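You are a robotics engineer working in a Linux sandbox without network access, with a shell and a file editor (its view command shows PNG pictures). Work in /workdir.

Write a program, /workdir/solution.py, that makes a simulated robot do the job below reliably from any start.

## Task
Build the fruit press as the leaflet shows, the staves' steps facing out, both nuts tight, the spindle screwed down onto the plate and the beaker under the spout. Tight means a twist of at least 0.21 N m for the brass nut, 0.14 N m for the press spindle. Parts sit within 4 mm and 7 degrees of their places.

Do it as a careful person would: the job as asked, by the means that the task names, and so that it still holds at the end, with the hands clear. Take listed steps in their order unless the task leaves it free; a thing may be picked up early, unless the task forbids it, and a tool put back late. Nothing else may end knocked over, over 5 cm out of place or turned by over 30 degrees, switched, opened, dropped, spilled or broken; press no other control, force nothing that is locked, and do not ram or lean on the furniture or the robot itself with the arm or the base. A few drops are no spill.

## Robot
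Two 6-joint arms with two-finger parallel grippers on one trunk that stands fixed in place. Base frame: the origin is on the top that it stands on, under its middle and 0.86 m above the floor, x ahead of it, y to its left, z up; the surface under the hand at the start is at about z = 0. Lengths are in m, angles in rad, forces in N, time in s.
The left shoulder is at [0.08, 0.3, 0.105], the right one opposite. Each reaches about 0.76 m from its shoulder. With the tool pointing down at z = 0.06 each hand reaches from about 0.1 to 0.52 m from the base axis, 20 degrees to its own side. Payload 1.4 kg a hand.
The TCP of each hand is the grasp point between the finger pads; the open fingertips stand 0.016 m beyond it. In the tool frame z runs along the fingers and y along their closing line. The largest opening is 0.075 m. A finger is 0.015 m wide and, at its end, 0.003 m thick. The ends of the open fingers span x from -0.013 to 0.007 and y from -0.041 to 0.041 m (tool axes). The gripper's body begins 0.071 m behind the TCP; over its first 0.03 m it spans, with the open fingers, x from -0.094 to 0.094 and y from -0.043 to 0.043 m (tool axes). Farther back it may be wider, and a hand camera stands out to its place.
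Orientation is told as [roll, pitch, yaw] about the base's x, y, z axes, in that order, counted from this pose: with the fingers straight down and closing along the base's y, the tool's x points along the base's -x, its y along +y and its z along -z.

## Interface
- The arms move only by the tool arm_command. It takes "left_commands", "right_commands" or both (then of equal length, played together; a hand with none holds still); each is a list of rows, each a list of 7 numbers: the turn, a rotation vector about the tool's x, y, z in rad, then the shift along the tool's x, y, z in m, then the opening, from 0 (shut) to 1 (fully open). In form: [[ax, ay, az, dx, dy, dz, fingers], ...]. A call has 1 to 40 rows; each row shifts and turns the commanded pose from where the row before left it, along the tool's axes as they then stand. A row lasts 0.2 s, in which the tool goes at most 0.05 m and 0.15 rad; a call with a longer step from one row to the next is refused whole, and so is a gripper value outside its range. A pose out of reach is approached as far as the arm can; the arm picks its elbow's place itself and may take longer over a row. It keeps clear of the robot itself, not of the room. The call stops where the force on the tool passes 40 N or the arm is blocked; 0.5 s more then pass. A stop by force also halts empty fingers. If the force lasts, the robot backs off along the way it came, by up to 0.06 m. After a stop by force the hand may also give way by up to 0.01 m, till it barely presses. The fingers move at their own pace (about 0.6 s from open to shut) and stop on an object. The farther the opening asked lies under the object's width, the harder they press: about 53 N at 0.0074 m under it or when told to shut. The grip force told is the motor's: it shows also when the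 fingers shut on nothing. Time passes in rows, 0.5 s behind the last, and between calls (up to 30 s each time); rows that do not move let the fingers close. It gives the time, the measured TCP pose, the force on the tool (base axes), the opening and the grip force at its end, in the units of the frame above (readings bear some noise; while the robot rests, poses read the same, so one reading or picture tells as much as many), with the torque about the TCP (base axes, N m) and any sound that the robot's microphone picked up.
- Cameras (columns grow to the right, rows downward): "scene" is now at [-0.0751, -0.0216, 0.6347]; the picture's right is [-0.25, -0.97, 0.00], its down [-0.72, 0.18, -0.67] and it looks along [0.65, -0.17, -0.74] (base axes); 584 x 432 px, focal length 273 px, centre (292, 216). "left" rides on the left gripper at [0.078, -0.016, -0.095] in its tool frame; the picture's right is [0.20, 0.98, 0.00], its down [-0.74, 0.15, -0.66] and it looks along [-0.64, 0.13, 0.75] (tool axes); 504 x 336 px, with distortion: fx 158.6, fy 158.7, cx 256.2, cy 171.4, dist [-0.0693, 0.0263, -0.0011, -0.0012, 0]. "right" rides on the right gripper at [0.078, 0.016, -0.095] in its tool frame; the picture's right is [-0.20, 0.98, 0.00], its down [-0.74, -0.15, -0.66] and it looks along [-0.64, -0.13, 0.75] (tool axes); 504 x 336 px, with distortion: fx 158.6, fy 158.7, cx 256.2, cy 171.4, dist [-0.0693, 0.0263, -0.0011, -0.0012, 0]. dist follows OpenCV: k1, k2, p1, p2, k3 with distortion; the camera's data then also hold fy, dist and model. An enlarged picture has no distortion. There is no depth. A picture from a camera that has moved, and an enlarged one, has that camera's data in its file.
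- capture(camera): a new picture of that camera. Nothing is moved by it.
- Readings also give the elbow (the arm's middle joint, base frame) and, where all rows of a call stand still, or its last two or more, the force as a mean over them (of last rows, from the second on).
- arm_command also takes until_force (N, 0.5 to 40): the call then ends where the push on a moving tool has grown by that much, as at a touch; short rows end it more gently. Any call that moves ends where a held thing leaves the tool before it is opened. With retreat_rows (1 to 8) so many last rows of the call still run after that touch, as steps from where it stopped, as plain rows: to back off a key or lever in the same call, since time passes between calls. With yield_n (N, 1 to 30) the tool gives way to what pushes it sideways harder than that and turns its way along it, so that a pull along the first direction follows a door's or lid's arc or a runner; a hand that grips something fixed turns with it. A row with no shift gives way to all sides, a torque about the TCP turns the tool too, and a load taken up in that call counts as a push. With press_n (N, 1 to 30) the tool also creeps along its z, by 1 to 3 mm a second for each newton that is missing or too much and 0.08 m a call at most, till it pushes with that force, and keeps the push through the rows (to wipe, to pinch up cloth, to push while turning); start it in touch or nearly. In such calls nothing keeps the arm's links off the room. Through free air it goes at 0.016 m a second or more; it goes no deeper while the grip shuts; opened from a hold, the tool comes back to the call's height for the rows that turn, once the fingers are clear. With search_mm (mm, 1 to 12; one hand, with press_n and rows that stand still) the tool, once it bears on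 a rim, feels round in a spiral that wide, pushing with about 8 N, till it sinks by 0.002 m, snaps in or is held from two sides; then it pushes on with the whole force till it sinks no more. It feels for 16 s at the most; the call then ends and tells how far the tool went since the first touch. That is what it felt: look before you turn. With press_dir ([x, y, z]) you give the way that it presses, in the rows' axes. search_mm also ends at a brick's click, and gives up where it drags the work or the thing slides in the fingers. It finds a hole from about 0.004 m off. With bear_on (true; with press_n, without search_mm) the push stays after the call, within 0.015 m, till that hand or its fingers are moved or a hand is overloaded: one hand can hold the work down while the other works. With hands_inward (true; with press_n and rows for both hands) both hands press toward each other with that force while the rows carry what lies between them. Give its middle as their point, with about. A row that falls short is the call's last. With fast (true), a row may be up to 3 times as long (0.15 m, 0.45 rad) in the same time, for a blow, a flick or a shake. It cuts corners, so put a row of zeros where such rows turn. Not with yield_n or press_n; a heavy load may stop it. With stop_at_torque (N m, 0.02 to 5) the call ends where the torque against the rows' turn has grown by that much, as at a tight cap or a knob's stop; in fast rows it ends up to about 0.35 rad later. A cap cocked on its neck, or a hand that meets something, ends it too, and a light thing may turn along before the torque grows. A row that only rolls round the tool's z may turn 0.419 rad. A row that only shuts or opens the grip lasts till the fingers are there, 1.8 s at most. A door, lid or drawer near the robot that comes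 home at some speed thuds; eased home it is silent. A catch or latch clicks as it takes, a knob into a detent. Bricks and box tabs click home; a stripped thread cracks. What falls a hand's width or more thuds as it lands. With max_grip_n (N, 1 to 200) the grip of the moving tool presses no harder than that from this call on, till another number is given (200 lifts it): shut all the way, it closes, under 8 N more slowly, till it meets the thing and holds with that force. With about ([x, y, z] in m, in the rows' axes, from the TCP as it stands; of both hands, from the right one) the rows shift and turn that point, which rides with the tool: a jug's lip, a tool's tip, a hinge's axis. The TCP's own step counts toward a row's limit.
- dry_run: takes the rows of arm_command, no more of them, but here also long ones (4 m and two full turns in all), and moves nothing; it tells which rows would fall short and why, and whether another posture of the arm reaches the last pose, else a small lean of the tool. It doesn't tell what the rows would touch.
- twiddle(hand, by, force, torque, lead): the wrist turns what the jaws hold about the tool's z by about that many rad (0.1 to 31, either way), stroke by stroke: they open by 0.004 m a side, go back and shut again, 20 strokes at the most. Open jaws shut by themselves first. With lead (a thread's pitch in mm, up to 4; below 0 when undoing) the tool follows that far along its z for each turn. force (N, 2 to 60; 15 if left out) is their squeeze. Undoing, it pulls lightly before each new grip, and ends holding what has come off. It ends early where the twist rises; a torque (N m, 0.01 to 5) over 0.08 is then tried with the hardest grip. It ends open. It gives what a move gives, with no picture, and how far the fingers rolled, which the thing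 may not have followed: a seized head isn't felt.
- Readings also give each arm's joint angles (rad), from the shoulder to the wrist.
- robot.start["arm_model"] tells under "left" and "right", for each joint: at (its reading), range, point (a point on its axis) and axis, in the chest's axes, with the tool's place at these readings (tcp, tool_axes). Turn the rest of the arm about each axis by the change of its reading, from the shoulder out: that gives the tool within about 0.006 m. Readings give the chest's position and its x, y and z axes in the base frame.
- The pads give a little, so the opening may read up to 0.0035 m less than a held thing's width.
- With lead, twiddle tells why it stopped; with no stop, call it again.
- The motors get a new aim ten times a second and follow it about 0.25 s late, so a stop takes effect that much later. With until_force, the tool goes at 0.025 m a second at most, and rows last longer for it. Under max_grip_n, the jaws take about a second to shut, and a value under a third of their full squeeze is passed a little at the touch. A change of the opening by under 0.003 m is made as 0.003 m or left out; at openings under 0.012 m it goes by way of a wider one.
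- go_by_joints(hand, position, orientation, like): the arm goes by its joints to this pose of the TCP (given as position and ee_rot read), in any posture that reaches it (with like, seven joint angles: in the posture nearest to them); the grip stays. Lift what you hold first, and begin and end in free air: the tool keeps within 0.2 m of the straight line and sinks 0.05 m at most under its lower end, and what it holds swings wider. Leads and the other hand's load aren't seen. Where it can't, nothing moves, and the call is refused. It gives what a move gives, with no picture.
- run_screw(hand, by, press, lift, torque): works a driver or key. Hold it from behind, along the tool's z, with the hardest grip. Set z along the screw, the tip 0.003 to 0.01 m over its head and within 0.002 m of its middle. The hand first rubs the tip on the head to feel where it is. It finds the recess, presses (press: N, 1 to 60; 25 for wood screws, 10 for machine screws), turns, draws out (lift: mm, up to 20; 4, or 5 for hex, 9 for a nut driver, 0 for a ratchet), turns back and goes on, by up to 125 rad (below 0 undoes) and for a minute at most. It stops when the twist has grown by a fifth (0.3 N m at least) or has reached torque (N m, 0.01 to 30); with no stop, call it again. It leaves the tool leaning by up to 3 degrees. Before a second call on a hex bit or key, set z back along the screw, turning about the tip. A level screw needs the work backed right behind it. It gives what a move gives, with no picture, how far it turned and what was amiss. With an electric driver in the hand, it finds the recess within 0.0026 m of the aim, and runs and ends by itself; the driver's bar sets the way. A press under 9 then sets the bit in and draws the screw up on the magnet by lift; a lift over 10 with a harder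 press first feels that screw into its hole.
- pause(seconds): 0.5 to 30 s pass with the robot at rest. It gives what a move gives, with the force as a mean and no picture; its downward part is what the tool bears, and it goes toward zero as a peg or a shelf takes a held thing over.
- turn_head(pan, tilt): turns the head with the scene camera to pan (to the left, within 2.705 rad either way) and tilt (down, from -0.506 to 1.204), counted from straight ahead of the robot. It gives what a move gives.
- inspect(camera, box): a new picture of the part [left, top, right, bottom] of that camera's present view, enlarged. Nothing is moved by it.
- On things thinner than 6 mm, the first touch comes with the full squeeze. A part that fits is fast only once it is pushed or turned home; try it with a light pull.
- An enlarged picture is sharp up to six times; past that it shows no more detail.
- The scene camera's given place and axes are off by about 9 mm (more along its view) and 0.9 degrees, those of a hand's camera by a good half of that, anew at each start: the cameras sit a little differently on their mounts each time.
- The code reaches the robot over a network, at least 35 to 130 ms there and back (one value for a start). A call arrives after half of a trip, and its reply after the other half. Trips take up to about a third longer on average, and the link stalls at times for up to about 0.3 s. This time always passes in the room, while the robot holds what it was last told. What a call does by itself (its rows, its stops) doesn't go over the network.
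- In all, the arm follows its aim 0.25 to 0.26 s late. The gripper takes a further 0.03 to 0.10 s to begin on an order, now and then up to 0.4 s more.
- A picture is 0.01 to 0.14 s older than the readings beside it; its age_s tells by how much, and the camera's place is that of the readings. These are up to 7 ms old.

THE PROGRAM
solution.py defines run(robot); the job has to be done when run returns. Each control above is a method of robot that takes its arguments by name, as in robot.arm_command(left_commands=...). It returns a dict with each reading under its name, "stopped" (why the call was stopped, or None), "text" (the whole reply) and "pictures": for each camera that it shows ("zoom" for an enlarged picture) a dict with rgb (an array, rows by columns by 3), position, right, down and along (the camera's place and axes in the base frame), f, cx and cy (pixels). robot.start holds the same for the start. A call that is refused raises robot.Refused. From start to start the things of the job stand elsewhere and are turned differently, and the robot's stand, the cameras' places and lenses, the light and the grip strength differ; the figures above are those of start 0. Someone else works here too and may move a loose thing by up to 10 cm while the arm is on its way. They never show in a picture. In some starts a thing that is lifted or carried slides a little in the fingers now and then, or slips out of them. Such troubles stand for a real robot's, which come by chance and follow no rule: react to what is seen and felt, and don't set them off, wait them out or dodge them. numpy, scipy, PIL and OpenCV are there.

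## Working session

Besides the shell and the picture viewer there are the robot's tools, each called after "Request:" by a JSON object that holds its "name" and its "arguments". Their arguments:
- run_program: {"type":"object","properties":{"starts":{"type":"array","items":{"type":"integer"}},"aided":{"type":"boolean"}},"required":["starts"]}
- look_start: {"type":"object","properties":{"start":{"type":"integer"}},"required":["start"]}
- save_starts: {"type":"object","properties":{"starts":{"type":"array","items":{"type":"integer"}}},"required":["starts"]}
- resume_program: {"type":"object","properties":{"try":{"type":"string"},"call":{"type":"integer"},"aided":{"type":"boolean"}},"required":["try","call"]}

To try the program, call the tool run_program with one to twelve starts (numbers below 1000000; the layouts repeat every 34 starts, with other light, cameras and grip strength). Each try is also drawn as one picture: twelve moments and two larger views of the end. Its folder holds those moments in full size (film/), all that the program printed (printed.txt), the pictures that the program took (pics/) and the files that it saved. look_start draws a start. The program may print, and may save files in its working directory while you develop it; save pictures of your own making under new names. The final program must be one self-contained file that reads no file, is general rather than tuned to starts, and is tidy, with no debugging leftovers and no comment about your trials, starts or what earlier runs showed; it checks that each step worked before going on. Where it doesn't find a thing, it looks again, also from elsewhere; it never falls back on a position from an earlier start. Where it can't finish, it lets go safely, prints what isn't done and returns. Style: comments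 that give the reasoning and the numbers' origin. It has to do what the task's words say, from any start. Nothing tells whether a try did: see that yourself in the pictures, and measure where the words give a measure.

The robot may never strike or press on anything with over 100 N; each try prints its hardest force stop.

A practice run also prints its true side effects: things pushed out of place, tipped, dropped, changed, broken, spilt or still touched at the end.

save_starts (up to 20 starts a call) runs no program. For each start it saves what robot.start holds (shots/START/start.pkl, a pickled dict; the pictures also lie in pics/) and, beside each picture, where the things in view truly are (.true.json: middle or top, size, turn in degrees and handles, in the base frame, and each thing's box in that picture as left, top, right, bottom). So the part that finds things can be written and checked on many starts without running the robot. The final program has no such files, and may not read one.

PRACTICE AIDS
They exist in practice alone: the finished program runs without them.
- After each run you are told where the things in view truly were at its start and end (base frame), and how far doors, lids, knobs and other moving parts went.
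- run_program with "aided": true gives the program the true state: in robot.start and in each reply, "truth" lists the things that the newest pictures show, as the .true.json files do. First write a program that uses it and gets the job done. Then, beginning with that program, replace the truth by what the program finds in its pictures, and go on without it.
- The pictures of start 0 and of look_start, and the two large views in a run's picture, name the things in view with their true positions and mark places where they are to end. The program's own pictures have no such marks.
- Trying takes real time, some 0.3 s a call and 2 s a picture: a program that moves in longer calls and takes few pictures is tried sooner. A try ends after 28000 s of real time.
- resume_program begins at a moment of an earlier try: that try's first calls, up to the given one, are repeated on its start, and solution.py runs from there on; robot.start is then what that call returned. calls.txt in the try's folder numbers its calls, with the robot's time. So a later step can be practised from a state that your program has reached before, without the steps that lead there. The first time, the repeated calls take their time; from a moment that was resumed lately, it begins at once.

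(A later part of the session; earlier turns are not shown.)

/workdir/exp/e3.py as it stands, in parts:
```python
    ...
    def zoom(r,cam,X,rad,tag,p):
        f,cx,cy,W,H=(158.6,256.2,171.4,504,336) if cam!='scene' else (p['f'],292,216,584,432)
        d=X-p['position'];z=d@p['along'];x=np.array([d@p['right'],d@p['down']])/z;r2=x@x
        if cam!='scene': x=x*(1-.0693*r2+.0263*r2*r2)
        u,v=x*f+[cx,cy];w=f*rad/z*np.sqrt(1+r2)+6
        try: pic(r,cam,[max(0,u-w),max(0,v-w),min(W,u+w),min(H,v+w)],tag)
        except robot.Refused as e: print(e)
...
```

View /workdir/runs/024_start215/film.png

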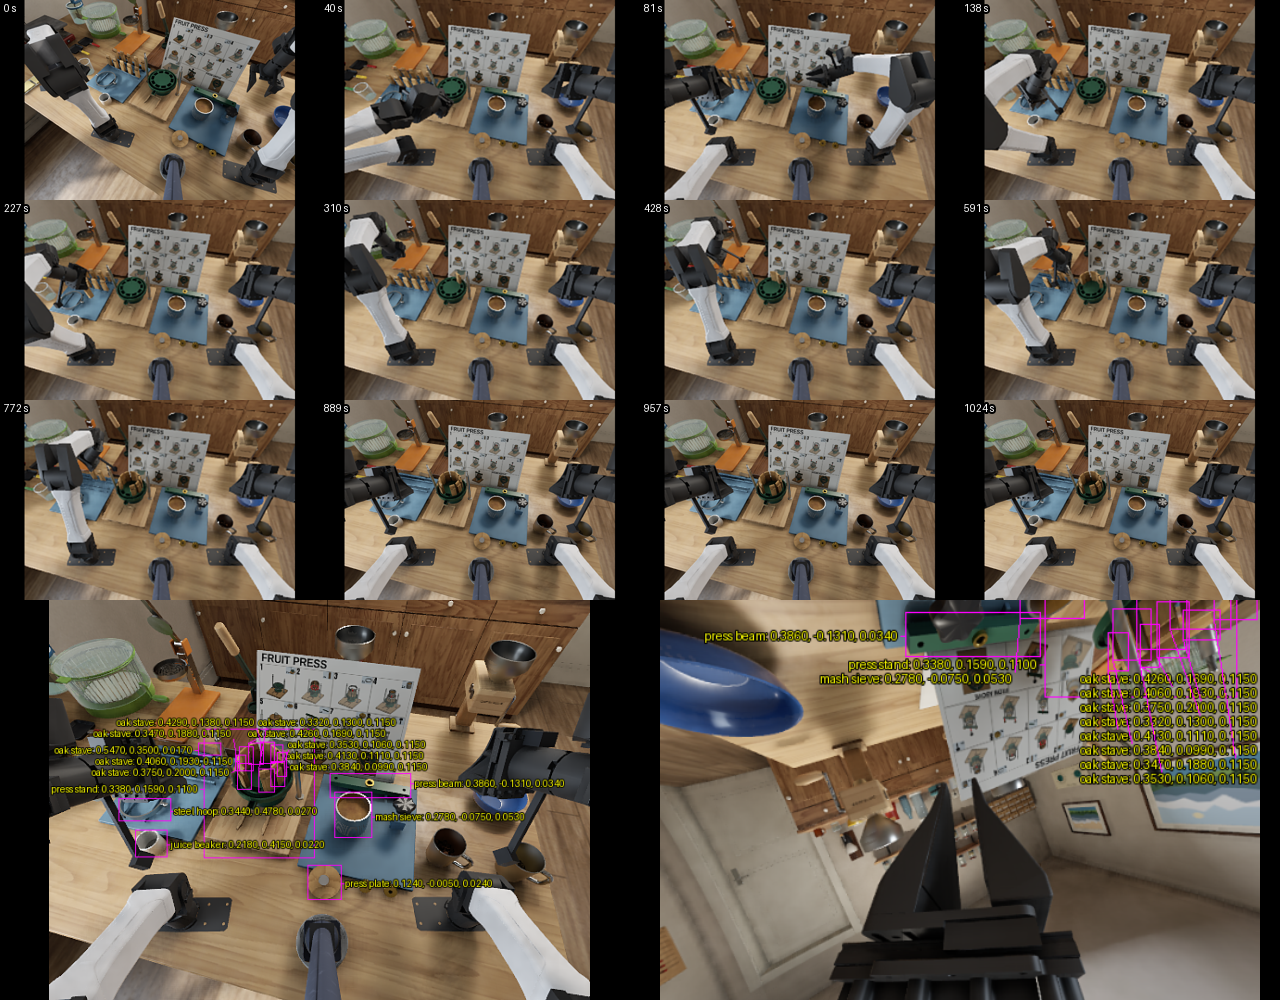

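View /workdir/runs/024_start223/film.png

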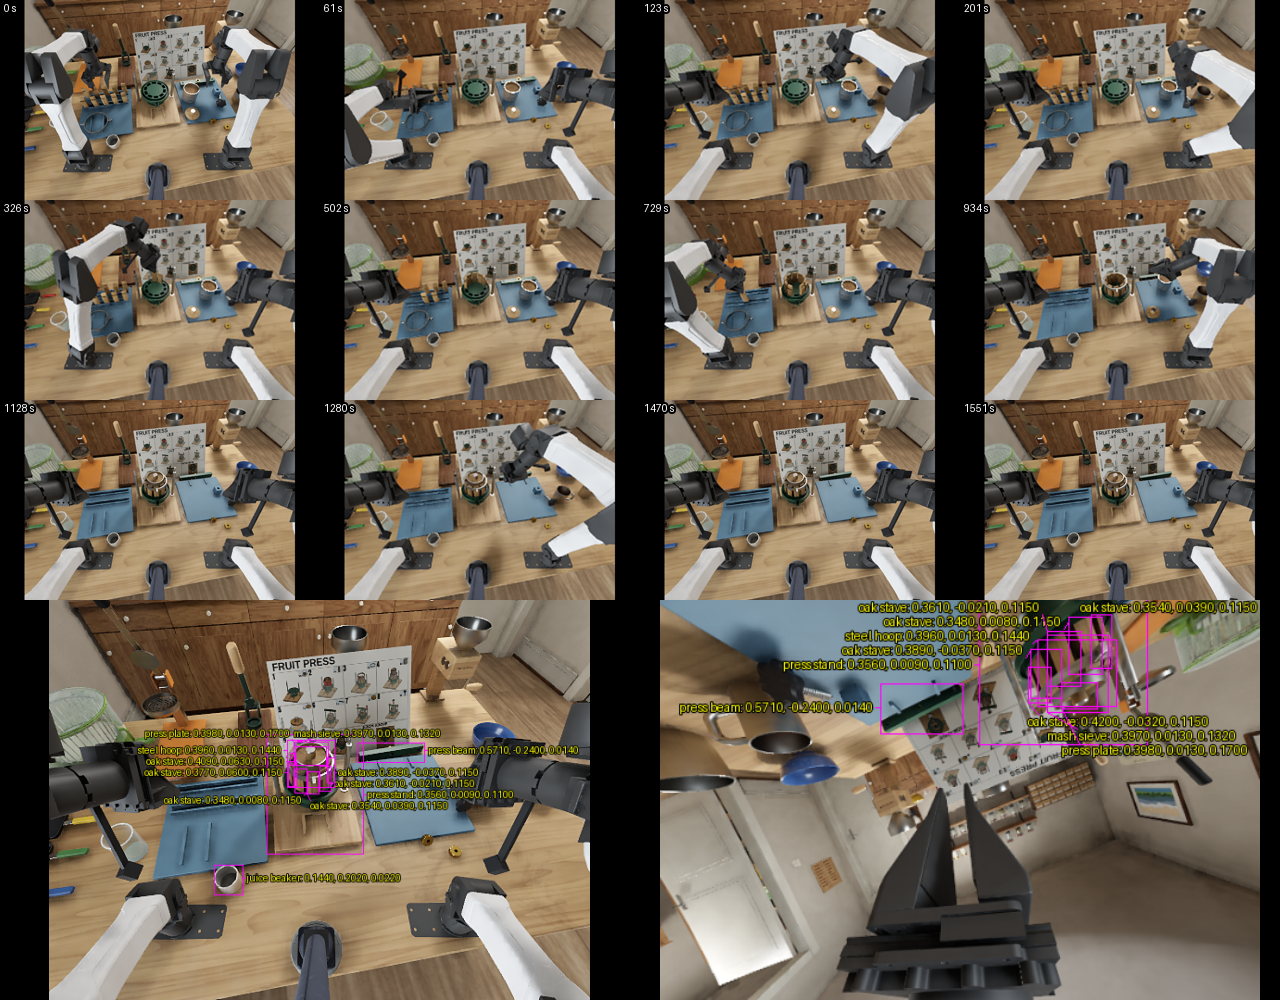

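```bash
cd /workdir && cat src/i_plan.py src/j_hands.py
```

```text
# ---------------------------------------------------------------- choosing how to carry a part

# A grip is the tool's pose in the part's axes, the part's width there and a liking from 0 to 1.
# A place is the list of poses that a part passes on its way in: the first in free air, the last at rest.
Grip = collections.namedtuple("Grip", "tool width liking")
Move = collections.namedtuple("Move", "score arm grip place home")
# The fingers come in by so much wider than the part, and from so high; they leave with less to spare.
SPARE, HOVER, RELEASE = 15 * MM, 25 * MM, 8 * MM


def grips(point, headings, tilts, best_tilt, width, liking=1.0):
    """Grips at a point (mm). The fingers lean from straight down toward a heading (degrees), and
    close across it. The hand's camera hangs under them, or rides on top where the tilt is negative."""
    return [Grip(shift(*np.multiply(point, MM)) @ rot_z(heading * DEG) @ rot_y(-tilt * DEG) @ FINGERS_DOWN @ inv(PINCH),
                 width * MM, liking / (1 + ((tilt - best_tilt) / 50) ** 2)) for heading in headings for tilt in tilts]


# The wrist cannot point straight down at the press's height, so all grips are tilted.
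GRIPS = {
    "stave": (grips((3, 0, 73), (90, -90), [*range(-30, 65, 5), -90, -60, -45, 80, 100, 120], 28, 8.7)
              + grips((2, 0, 72), (0, 180), range(-30, 61, 10), 30, 23.8, 0.5)
              + [grip for side in (1, -1) for x, z, liking in ((3, 50, 0.3), (5, 58, 0.2), (5, 35, 0.15), (5, 18, 0.1))
                 for grip in grips((-side * x, 0, z), (90 - 90 * side,), range(40, 141, 10), 60, 23.8, liking)
                 + grips((-side * x, 0, z), (90 + 90 * side,), range(-120, -29, 15), -45, 23.8, liking)]
              + [grip for side in (1, -1) for z, liking in ((52, 0.3), (25, 0.1))
                 for grip in grips((0, -6 * side, z), (90 * side,), range(45, 136, 15), 60, 14.8, liking)
                 + grips((0, -6 * side, z), (-90 * side,), range(-120, -29, 15), -45, 14.8, liking)]),
    "hoop": grips((0, 69, 8), (90, -90), range(-40, 56, 5), 25, 7.6),
    "sieve": grips((0, 39.9, 76), (0, 180), range(-20, 81, 10), 35, 3.4),
    "plate": grips((0, 0, 28), (0,), range(-45, 81, 5), 30, 22),
    "beam": ([grip for y, liking in ((0, 1.0), (14, 0.9), (28, 0.8), (50, 0.5))
              for grip in grips((0, y, 9), (90, -90), range(10, 66, 5), 40, 28.4, liking)]
             + grips((0, 0, 26.5), range(0, 180, 15), range(30, 51, 5), 35, 24.2, 0.4)
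             + [grip._replace(tool=rot_y(np.pi / 2) @ grip.tool) for y in (-32, -24, 24, 32)
                for grip in grips((-8.9, y, 3), (90, -90), range(0, 46, 15), 20, 17.8, 0.6)]),
    "nut": (grips((0, 0, 12), (0,), [-120, -105, -90, -75, -60, *range(-45, 101, 5), 115, 125], 40, 28.2)
            + grips((0, 0, 12), (7.5,), range(-42, 0, 5), 40, 28.2)
            + grips((0, 0, 4), (0,), [*range(-150, -40, 15), 120, 135, 150], 0, 28.2)
            + [grip._replace(tool=rot_x(np.pi / 2) @ grip.tool) for grip in grips((0, 7, 7), (0, 180), (0,), 0, 14, 0.3)]),
    "spindle": (grips((0, 0, 83), range(0, 60, 15), range(-120, 121, 10), 60, 50)
                + [grip for z in (25, 54) for side in (1, -1)
                   for grip in grips((0, 0, z), range(0, 60, 15), side * np.arange(40, 141, 10), 0, 11, z / 100)]
                + [grip._replace(tool=rot_z(spin * DEG) @ rot_x(np.pi / 2) @ grip.tool) for spin in (15, 30, 45)
                   for grip in grips((0, 82, 19), (0, 180), (0,), 0, 15, 0.25)]),
    "beaker": (grips((0, 0, 32), (0,), [-120, -90, -70, *range(-60, 71, 10), 90, 120], 30, 54)
               + grips((0, 25.4, 35), (0, 180), range(-40, 51, 10), 25, 3.2, 0.6)),
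}


def high(thing, table):
    """The grips by which a part can be put in. The low ones only serve to turn it over."""
    return [grip for grip in table if (grip.tool @ PINCH)[2, 3] > {"stave": 60, "nut": 8, "spindle": 70}.get(thing.name, -9) * MM]


def from_above(T, height=HOVER):
    return np.stack([shift(z=height) @ T, T], -3)


class Planner(Eyes):
    def spare(self):
        """In a cramped place, the fingers' room to spare shrinks along with the berth."""
        return SPARE * max(self.berth / BERTH, 0.4)

    def varied(self, thing):
        """More grips, for cramped places. They lean a little otherwise and take the part up to 6 mm
        nearer the fingers' flared edge and 2 mm nearer their tips, which leaves it 3 mm of pad."""
        ranges = (0, -8 * DEG, 0, -MM), (15 * DEG * thing.round, 8 * DEG, 6 * MM, 2 * MM)
        return [Grip(rot_z(spin) @ grip.tool @ PINCH @ rot_y(lean) @ shift(aside, 0, -short) @ inv(PINCH),
                     grip.width, grip.liking * (1 - 40 * aside - 80 * abs(short)))
                for grip in GRIPS[thing.name] for spin, lean, aside, short in self.belief.rng.uniform(*ranges, (16, 4))]

    def ease(self, arm, thing, places, table, spare):
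        """For each place, each of the thing's alike turns and each grip of the table: from 0, where
        the arm cannot do it, to the grip's liking, where joints and fingers have room to spare."""
        tools = np.moveaxis(places[:, :, None, None] @ thing.alike[:, None] @ np.array([g.tool for g in table]), 1, 3)
        postures = arm.posture_for(tools)
        widths, likings = np.array([grip[1:] for grip in table]).T
        score, obstacles = np.zeros(tools.shape[:3]), self.obstacles(arm, [thing], True)
        heights = tools[..., 2, :] @ np.c_[arm.mount[:, 3], np.r_[BODY_BALLS[2, :3], 1]]
        possible = (freedom(postures).min(-1) > 0) & (heights.min((-1, -2)) > 0.01)
        for width in set(widths):
            ok = possible & (widths == width)
            if ok.any():
                free = freedom(arm.readings_at(postures[ok])).min(-1)
                room = np.concatenate([self.room(arm, some, width + spare, obstacles, 4 * MM) for some in np.array_split(
                    postures[ok].reshape(-1, 6), 1 + ok.sum() // 200)]).reshape(len(free), -1).min(-1)
                score[ok] = (1 - np.exp((0.04 - free).clip(None, 0) / 0.12)) * np.sqrt(room.clip(0) / (4 * MM))
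                # Reaching far across is disliked, and so is a posture that has failed before.
                first = postures[ok][:, 0]
                score[ok] *= (1 - 0.4 * (first[:, 0] - 0.7).clip(0)) * 0.2 ** (cdist(first, arm.barred) < 0.25).sum(1)
        return score * likings

    def holds(self, thing):
        """For each arm the grips by which it has the thing or could take it, liked as they are easy."""
        if isinstance(thing.parent, Arm):
            return {thing.parent: [Grip(inv(thing.value), thing.parent.width, 1.0)]}
        cramped, holds = self.berth < BERTH, {}
        table = self.varied(thing) if cramped else GRIPS[thing.name]
        lift = 2 * HOVER if thing is self.spindle and lean_of(thing.pose) < 0.5 else HOVER
        for arm in self.arms.values():
            ease = self.ease(arm, thing, from_above(thing.pose, lift)[None], table, self.spare())[0].T
            holds[arm] = [Grip(thing.alike[e.argmax()] @ grip.tool, grip.width, e.max())
                          for grip, e in zip(table, ease) if e.any()]
            if cramped:
                some = sorted(holds[arm], key=lambda grip: -grip.liking * self.belief.rng.uniform(0.5, 1))[:50]
                holds[arm] = [grip for grip in some if self.allows(arm, from_above(thing.pose @ grip.tool), grip.width)]
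        return holds

    def best_move(self, thing, holds, places, worth=None):
        """The easiest move to one of the places; those with a worth are stops on the way."""
        best = Move(0.0, None, None, None, False)
        for arm, table in holds.items():
            table = high(thing, table) if worth is None else table
            if table and len(places):
                score = self.ease(arm, thing, places, table, RELEASE if worth is None else SPARE)
                score *= 1 if worth is None else worth[:, None, None]
                p, a, g = np.unravel_index(score.argmax(), score.shape)
                if score.max() > best.score:
                    best = Move(score.max(), arm, table[g], places[p] @ thing.alike[a], worth is None)
        return best

    def spots(self, thing):
        """Free, flat places where the thing can be set down, upright or the way it last lay.
        A nut that lay upside down is righted by way of its side; at need it is let go a little tipped."""
        rng, height_at, count = self.belief.rng, self.heights(), 2500
        downs = [down for down, _ in RESTS[thing.name]]
        lay = thing.down if isinstance(thing.parent, Arm) else -thing.pose[2, :3]
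        last = np.argmax([(thing.alike[:, :3, :3] @ down @ lay).max() for down in downs])
        # What it may stand on is lowered out of the way; loose parts have to be kept off however flat they are.
        obstacles = ([(shape, shift(z=-0.02) @ T) for shape, T in self.obstacles(self.arms["left"], [thing])[:-1]]
                     + [(part.shape, part.pose) for part in self.parts if part.found and part is not thing])
        skin = thing.shape.skin()[::4]
        downs = downs[:last + 1] if thing.round else list({downs[0], downs[last]})
        spots = []
        for down in downs + [(0.3, 0, -1)] * (thing in self.nuts and self.berth < BERTH):
            lying = resting(down) @ shift(*-thing.shape.middle())
            corners = np.concatenate([apply(lying, solid.corners) for solid in thing.shape.solids])
            footprint = np.mgrid[-1:1:9j, -1:1:9j, 0:1].reshape(3, -1).T * (abs(corners).max(0) + 8 * MM)
            floors = pose(place=rng.uniform((0.14, -0.42, 0), (0.46, 0.42, 0), (count, 3))) @ rot_z(rng.uniform(0, 7, count))
            ground = height_at(footprint @ np.swapaxes(floors[:, :3, :3], 1, 2) + floors[:, None, :3, 3])
            floors[:, 2, 3] = ground[:, 0] - corners[:, 2].min()
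            flat = (np.ptp(ground, axis=1) < MM) & (ground[:, 0] < (BOARD_TOP + 1) * MM)
            behind_mats = (inv(self.mats[0].pose) @ floors)[:, 0, 3] > 0.07
            poses = floors[flat & ~behind_mats][:500] @ lying
            clear = clearance(moved_balls(poses, skin), obstacles, 0.014, -1) >= 0.014 if len(poses) else []
            spots += list(poses[clear][:max(240 // len(thing.alike), 25)])
        return from_above(np.reshape(spots, (-1, 4, 4)))

    def onward(self, thing, spots, places, usable):
        """For each spot, how easily one of the usable grips then takes the thing on to one of the places.
        To save time, only the twelve best of the grips that suit a sample of the spots are tried on all."""
        worth = np.zeros(len(spots))
        for arm in self.arms.values() if len(spots) and len(places) else ():
            ease = self.ease(arm, thing, places, usable, RELEASE).max((0, 1))
            suits = self.ease(arm, thing, spots[::10], usable, SPARE).any((0, 1))
            table = [usable[i]._replace(liking=ease[i]) for i in np.argsort(-ease * (suits + 0.01))[:12] if ease[i] > 0]
            if table:
                worth = np.maximum(worth, self.ease(arm, thing, spots, table, SPARE).max((1, 2)))
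        return worth

    def choose(self, things, places):
        """Which of the things to move next, and how: straight to one of the places or, where that is
        awkward, to a spot from which another grip or the other arm does better."""
        holds = {thing: self.holds(thing) for thing in things}
        moves = {thing: self.best_move(thing, holds[thing], places) for thing in things}
        chosen = max(things, key=lambda thing: moves[thing].score)
        if moves[chosen].score > 0.2 or not any(table for thing in things for table in holds[thing].values()):
            return chosen, moves[chosen]
        # The detour is spent on the one that is least likely to go straight anywhere else.
        likings = {thing: [grip.liking for table in holds[thing].values() for grip in table] for thing in things}
        thing = max(things, key=lambda thing: (min(max(likings[thing], default=0), 0.25), -sum(likings[thing])))
        spots = self.spots(thing)
        worth = self.onward(thing, spots, places, high(thing, GRIPS[thing.name]))
        relay = self.best_move(thing, holds[thing], spots[worth > 0], worth[worth > 0])
        if moves[chosen].score > 0.3 * relay.score:
            return chosen, moves[chosen]
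        if not relay.score:
            # It takes two stops, as when a lying part has to be swung round before it can be stood up.
            near = spots[sum((self.ease(arm, thing, spots, table, SPARE).any((1, 2))
                              for arm, table in holds[thing].items() if table), 0 * worth) > 0]
            worth = self.onward(thing, near, spots[worth > 0.3 * worth.max(initial=0)][:40], GRIPS[thing.name])
            relay = self.best_move(thing, holds[thing], near[worth > 0], worth[worth > 0])
        return thing, relay

    def plan(self, things, places):
        """Choose a move with the usual room for the hand; where none is any good, make do with less."""
        choices = []
        for berth in (BERTH, 18, 11, 5, 4, 3):
            self.berth = berth
            choices.append((berth, *self.choose(things, places)))
            if max(move.score for _, _, move in choices) > 0.05 * (berth > 5):
                break
        self.berth, thing, move = max(choices, key=lambda choice: choice[2].score * (choice[0] + 10))
        if not move.score:
            self.lost += [thing] * (not thing.parent)
            raise Trouble("no grip takes the %s to its place" % thing.name)
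        return thing, move


# ---------------------------------------------------------------- picking and placing

# Going down, the loaded joints keep sliding, so nearly the whole sideways miss can be made up.
STEER = np.array([0.5, 0.5, 0.5, 0.9, 0.9, 1.0])
# A part is brought to so high over its opening. If it is so far to the side, it cannot be in it.
ABOVE, ASTRAY = 18 * MM, 7 * MM


class Hands(Planner):
    def grasp(self, arm, thing, grip):
        def tool(height):
            return shift(z=height) @ thing.pose @ grip.tool

        self.park(self.other(arm))
        self.rise(arm)
        arm.opening = grip.width + self.spare()
        self.travel(arm, arm.posture_for(tool(HOVER)))
        self.unsettle(thing, 0.3)
        self.watch([thing], thing.corners(), ["scene", arm.hand])
        for height in (HOVER, 0.015, 0.007) if norm(self.miss(arm, tool(0))[3:5]) > 5 * MM else (0.015, 0.007):
            self.slide(arm, tool(height), PINCH, gain=STEER)
        self.watch([thing], thing.corners(), [arm.hand])
        self.slide(arm, tool(0.5 * MM), PINCH, gain=STEER)
        self.settle(arm, tool(0), PINCH, 1.2 * MM)
        self.shut(arm, thing, grip.width)
        thing.down, arm.held = -thing.pose[2, :3], thing
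        # The pads centre and square the part; along them it stays where it was.
        slip = gap(PINCH, inv(arm.pose) @ tool(0) @ PINCH) * [0, 1, 0, 1, 0, 1]
        thing.put(arm, nudged(PINCH, slip) @ inv(grip.tool @ PINCH), spread(0.8, 0.4))

    def pick(self, arm, thing, grip):
        self.grasp(arm, thing, grip)
        lifted = shift(z=HOVER) @ arm.pose
        self.send(arm, self.guided(arm, [arm.pose, *between(arm.pose, lifted, 0.012)]))
        for _ in range(2):
            if self.miss(arm, lifted)[5] > 12 * MM:
                self.lift(arm, lifted)
        if self.miss(arm, lifted)[5] > HOVER - 5 * MM:
            self.let_go(arm, None, SPARE)
            raise Trouble("the %s does not come up" % thing.name)
        self.check_hold(arm)

    def shut(self, arm, thing, width, force=200):
        """A light grip may halt early, at the first finger's touch."""
        self.send(arm, [0.0], max_grip_n=force)
        if not -6 * MM < arm.width - width < (3.5 if force > 50 else 9) * MM or arm.width < 0.8 * MM:
            self.lost.append(thing)
            raise Trouble("the fingers missed the %s" % thing.name)

    def check_hold(self, arm):
        thing = arm.held
        if arm.width < 0.8 * MM:
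            raise Trouble("the %s has slipped out" % thing.name)
        self.unsettle(thing, 1)
        self.watch([thing], thing.corners(), ["scene", arm.hand])

    def let_go(self, arm, parent, spare):
        thing = arm.held
        thing.hand_to(parent)
        arm.held = None
        self.unsettle(thing, 0.7)
        self.send(arm, [arm.eased(8 * MM), arm.width + spare + MM])
        arm.strain(2)
        self.rise(arm)

    def regain(self, arm):
        """Find a part again that has swung round between the pads; False if it does not show."""
        thing, pinch = arm.held, arm.pose @ PINCH
        self.attend(self.other(arm), pinch[:3, 3], 0.2)
        views = self.views_of(cloud(pinch[:3, 3], 1.5 * thing.shape.radius()), [thing])
        swings = pinch @ rot_y(np.arange(-96, 97, 12) * DEG) @ inv(PINCH) @ thing.value
        shows = bool(views) and self.best_fit(thing, views, [(T, spread(5, 5)) for T in swings]) > SEEN
        thing.found = True
        thing.hand_to(arm)
        self.park(self.other(arm))
        return shows

    def set_down(self, arm, place, seen=True):
        thing = arm.held
        self.travel(arm, arm.posture_for(place[0] @ inv(thing.value)))
        if seen:
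            self.check_hold(arm)
        for height in (0.016, 0.009, 0.004):
            self.slide(arm, shift(z=height) @ place[-1] @ inv(thing.value), thing.value, gain=STEER)
        self.settle(arm, shift(z=0.004) @ place[-1] @ inv(thing.value), thing.value, 3 * MM)
        behind = 0.0
        for _ in range(10):
            behind += self.sink(arm, shift(z=-3 * MM), PINCH, 2 * MM)
            if behind > 3.5 * MM:
                break
        if seen and (thing.pose - place[-1])[2] @ np.r_[thing.shape.middle(), 1] > 6 * MM:
            raise Trouble("the %s meets something on its way down" % thing.name)
        self.let_go(arm, None, SPARE)
        if 5 * DEG < lean_of(place[-1]) < 30 * DEG:
            self.lost.append(thing)
        else:
            self.watch([thing], thing.corners(), ["scene", arm.hand])

    def watch_joint(self, arm, point, slip):
        """Place the held thing and the stand exactly, around the point where they are to meet."""
        thing = arm.held
        if arm.width < 0.8 * MM:
            raise Trouble("the %s has slipped out" % thing.name)
        self.unsettle(thing, slip)
        self.watch([self.stand, thing], np.r_[thing.corners(), cloud((thing.pose @ point)[:3, 3] - 0.01 * UP, 0.022)])

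    def line_up(self, arm, tool, point, tolerance, attempt):
        """Bring the point of the held thing just over its opening; tool(h) has it h above the mouth.
        Later attempts bring the other hand's camera close and, should the pictures mislead, try to each side."""
        thing, aside = arm.held, shift(*polar((0.6 + 0.3 * attempt) * MM * (attempt > 1), 137 * attempt))
        for h in (11 * MM, 6.5 * MM):
            self.slide(arm, aside @ tool(h), thing.value @ point, gain=STEER)
        if attempt % 3 == 1:
            self.attend(self.other(arm), (thing.pose @ point)[:3, 3], 0.18, other=arm.camera)
        self.watch_joint(arm, point, 0.2)
        self.slide(arm, aside @ tool(3 * MM), thing.value @ point, gain=STEER)
        self.settle(arm, aside @ tool(2.5 * MM), thing.value @ point, tolerance)

    def insert(self, arm, path, point, depth, tolerance):
        """Put a point of the held thing that deep into its opening. path(h) is the thing's pose in
        the stand's axes while the point is h above the opening's mouth."""
        thing = arm.held

        def tool(h):
            return self.stand.pose @ path(h) @ inv(thing.value)

        def height():
            return -self.miss(arm, tool(0), thing.value @ point)[5]

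        def left():
            return depth + height()

        def astray():
            return self.miss(arm, tool(height()), thing.value @ point)

        def down(by, stride, swing=0.0):
            # A push bends the wrist, which would cock the part if it were not righted as it goes.
            here = thing.pose @ point
            righting = nudged(here, 0.6 * astray() * (height() < caught)) @ inv(here)
            return self.sink(arm, tool(height() - by) @ inv(tool(height())) @ righting, thing.value @ point, stride, swing)

        caught, attempt, jams = -min(3 * MM, 0.6 * depth), 0, 0
        for _ in range(11):
            if height() > caught:
                self.line_up(arm, tool, point, tolerance, attempt)
                down(height() + min(depth, 6 * MM), 2 * MM)
                attempt += 1
            if height() > caught:
                down(min(left() + MM, 8 * MM), 4 * MM, 6 * MM)
            stuck = [False]
            while len(stuck) < 8 and sum(stuck) < 3 and height() < caught and left() > 0.5 * MM:
                stuck.append(down(min(left() + 3 * MM, 0.016), 4 * MM, 5 * MM * stuck[-1]) > 4.5 * MM)
            arm.strain(3)
            self.unsettle(self.stand, 0.15)
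            self.watch_joint(arm, point, 0.6)
            if height() < caught and norm(astray()[3:]) > ASTRAY:
                raise Trouble("the %s has gone down beside its opening" % thing.name)
            jams += height() < caught
            if height() < caught and (left() < 1.8 * MM or jams > 4):
                # The staves give way sideways, so what is between or round them has to be centred.
                for _ in range(3):
                    if norm(astray()[3:]) > tolerance + 0.5 * MM:
                        self.slide(arm, shift(*astray()[3:5], MM) @ arm.pose)
                return
        raise Trouble("the %s does not go in" % thing.name)
```

```bash
cd /workdir && cat tools/t65.py && cat tools/off.py | head -80 && python - <<'E'
from PIL import Image
import glob
ims=[]
for r in ('024_start215','024_start223'):
    fs=sorted(glob.glob('runs/%s/pics/*zoom.png'%r),key=lambda f:int(f.split('/')[-1].split('_')[0]))[-4:]
    print(fs)
    ims+= [Image.open(f).convert('RGB').resize((480,355)) for f in fs]
W=Image.new('RGB',(1920,710))
for i,m in enumerate(ims): W.paste(m,(480*(i%4),355*(i//4)))
W.save('v/a.png')
E
```

```text
exec(open('/workdir/tools/off.py').read())
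Job.allows=lambda *a:True
for k,name in ((43,'stave'),(125,'spindle')):
    d='runs/023_start%d'%k;j=job(d);set_state(j,pickle.load(open('/tmp/found_%d.pkl'%k,'rb')))
    t=[p for p in j.parts if p.name==name and p not in j.seats][0]
    if name=='stave': t.value=shift(z=.002)@t.value;seat=slot_pose(0);way=[shift(z=.034),np.eye(4)]
    else:
        seat=shift(z=PLATE_TOP*MM);mouth=shift(z=THREADS[name].length);way=[shift(z=ABOVE)@mouth,*(mouth@rot_z(np.linspace(0,-FIRST_STROKE,5))),mouth]
    t0=time.process_time()
    try:
        _,m=j.plan([t],j.stand.pose@seat@np.array(way)[None]);T=t.pose@m.grip.tool
        print(k,j.berth,round(m.score,2),m.arm.hand,m.home,'w',m.grip.width,(m.grip.tool@PINCH)[:3,3]*1e3,'tool z',T[:3,2]*10,'cpu',round(time.process_time()-t0))
        m.arm.opening=m.grip.width+j.spare();print(len(j.route(m.arm,m.arm.posture_for(shift(z=HOVER)@T),.018)))
    except Trouble as e: print(k,e)
import sys,glob,json,pickle,time,types
for f in sorted(glob.glob('/workdir/src/[a-z]_*.py')): exec(compile(open(f).read(),f,'exec'))
np.set_printoptions(precision=1,suppress=True,linewidth=200)
def pic(f): return dict({k:np.array(v) for k,v in json.load(open(f[:-3]+'json')).items()},rgb=cv2.imread(f)[...,::-1])
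def start(k): return types.SimpleNamespace(start=pickle.load(open(f'/workdir/shots/{k}/start.pkl','rb')))
def truth(k): return [t for c in('scene','left','right') for t in json.load(open(f'/workdir/shots/{k}/pics/000_{c}.true.json'))['things']]
def draw(B,v,s=1,gain=1.2,things=None):
    im=cv2.resize(cv2.convertScaleAbs(v.rgb[...,::-1],alpha=gain),None,fx=s,fy=s,interpolation=cv2.INTER_CUBIC)
    for o,_,t in B.belief.sights([v],things or [t for t in B.fixed+B.parts if t.found],0):
        for u in (o.uv+.5)*s-.5: cv2.circle(im,tuple(np.rint(u*8).astype(int)),6,(0,0,255),-1,cv2.LINE_AA,3)
    return im
def tile(ims,cols,out='/workdir/v/a.png'):
    h=max(i.shape[0] for i in ims);w=max(i.shape[1] for i in ims);M=np.zeros((h*((len(ims)+cols-1)//cols),w*cols,3),np.uint8)
    for k,i in enumerate(ims): M[k//cols*h:k//cols*h+i.shape[0],k%cols*w:k%cols*w+i.shape[1]]=i
    cv2.imwrite(out,M)
def rect(V,F,lim,s,grid=10):
    x,y=np.meshgrid(np.arange(lim[0],lim[1],1/s),np.arange(lim[3],lim[2],-1/s));o=0
    for v in V:
        X=apply(inv(v.camera.pose)@F,np.stack([x,y,0*x],-1)*MM);uv=v.pixels(X).astype('f4');o=np.where(v.holds(X,1)[...,None],cv2.remap(v.rgb,uv[...,0],uv[...,1],cv2.INTER_CUBIC),o)
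    o=o[...,::-1].clip(0,255).astype('u1');g=o.copy()
    for a in range(-1000,1000,grid):
        c=(255,255,0) if a%(5*grid) else (0,0,255);u,w=int((a-lim[0])*s),int((lim[3]-a)*s);cv2.line(g,(u,0),(u,9999),c);cv2.line(g,(0,w),(9999,w),c)
        if a%(grid*(1 if grid*s>=30 else 5))==0:
            for im in(o,g): cv2.putText(im,str(a),(u-8,10),0,.33,(0,255,255));cv2.putText(im,str(a),(0,w+3),0,.33,(0,255,255))
    return cv2.addWeighted(o,.75,g,.25,0)
_d=open('/workdir/tools/dev.py').read();exec(_d[_d.index('def state_of'):_d.index('def mark')])
U=np.array([1/DEG]*3+[1e3]*3)
def job(d): return globals().get('Job',Eyes)(types.SimpleNamespace(start=pickle.load(open(d+'/start.pkl','rb'))))
def look(j,d,n):
    s=pickle.load(open(d+'/look_%04d.pkl'%n,'rb'));set_state(j,s);F=j.belief.frames
    return [View(pic(pics(d)[c]),j.cameras[name]) for c,name in s['views']],[F[i] for i in s['wanted']],[F[i] for i in s['others']]
def looks(d): return [int(f[-8:-4]) for f in sorted(glob.glob(d+'/look_*.pkl'))]
@functools.lru_cache(50)
def pics(d):
    C=[int(l.split()[0]) for l in open(d+'/calls.txt') if 'inspect' in l or 'capture' in l]
    F=sorted([f for f in glob.glob(d+'/pics/*.png') if '/000_' not in f],key=lambda f:int(f.split('/')[-1].split('_')[0]))
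    return dict(zip(C[::-1],F[::-1]))
['runs/024_start215/pics/948_zoom.png', 'runs/024_start215/pics/954_zoom.png', 'runs/024_start215/pics/955_zoom.png', 'runs/024_start215/pics/958_zoom.png']
['runs/024_start223/pics/1536_zoom.png', 'runs/024_start223/pics/1542_zoom.png', 'runs/024_start223/pics/1543_zoom.png', 'runs/024_start223/pics/1546_zoom.png']
```

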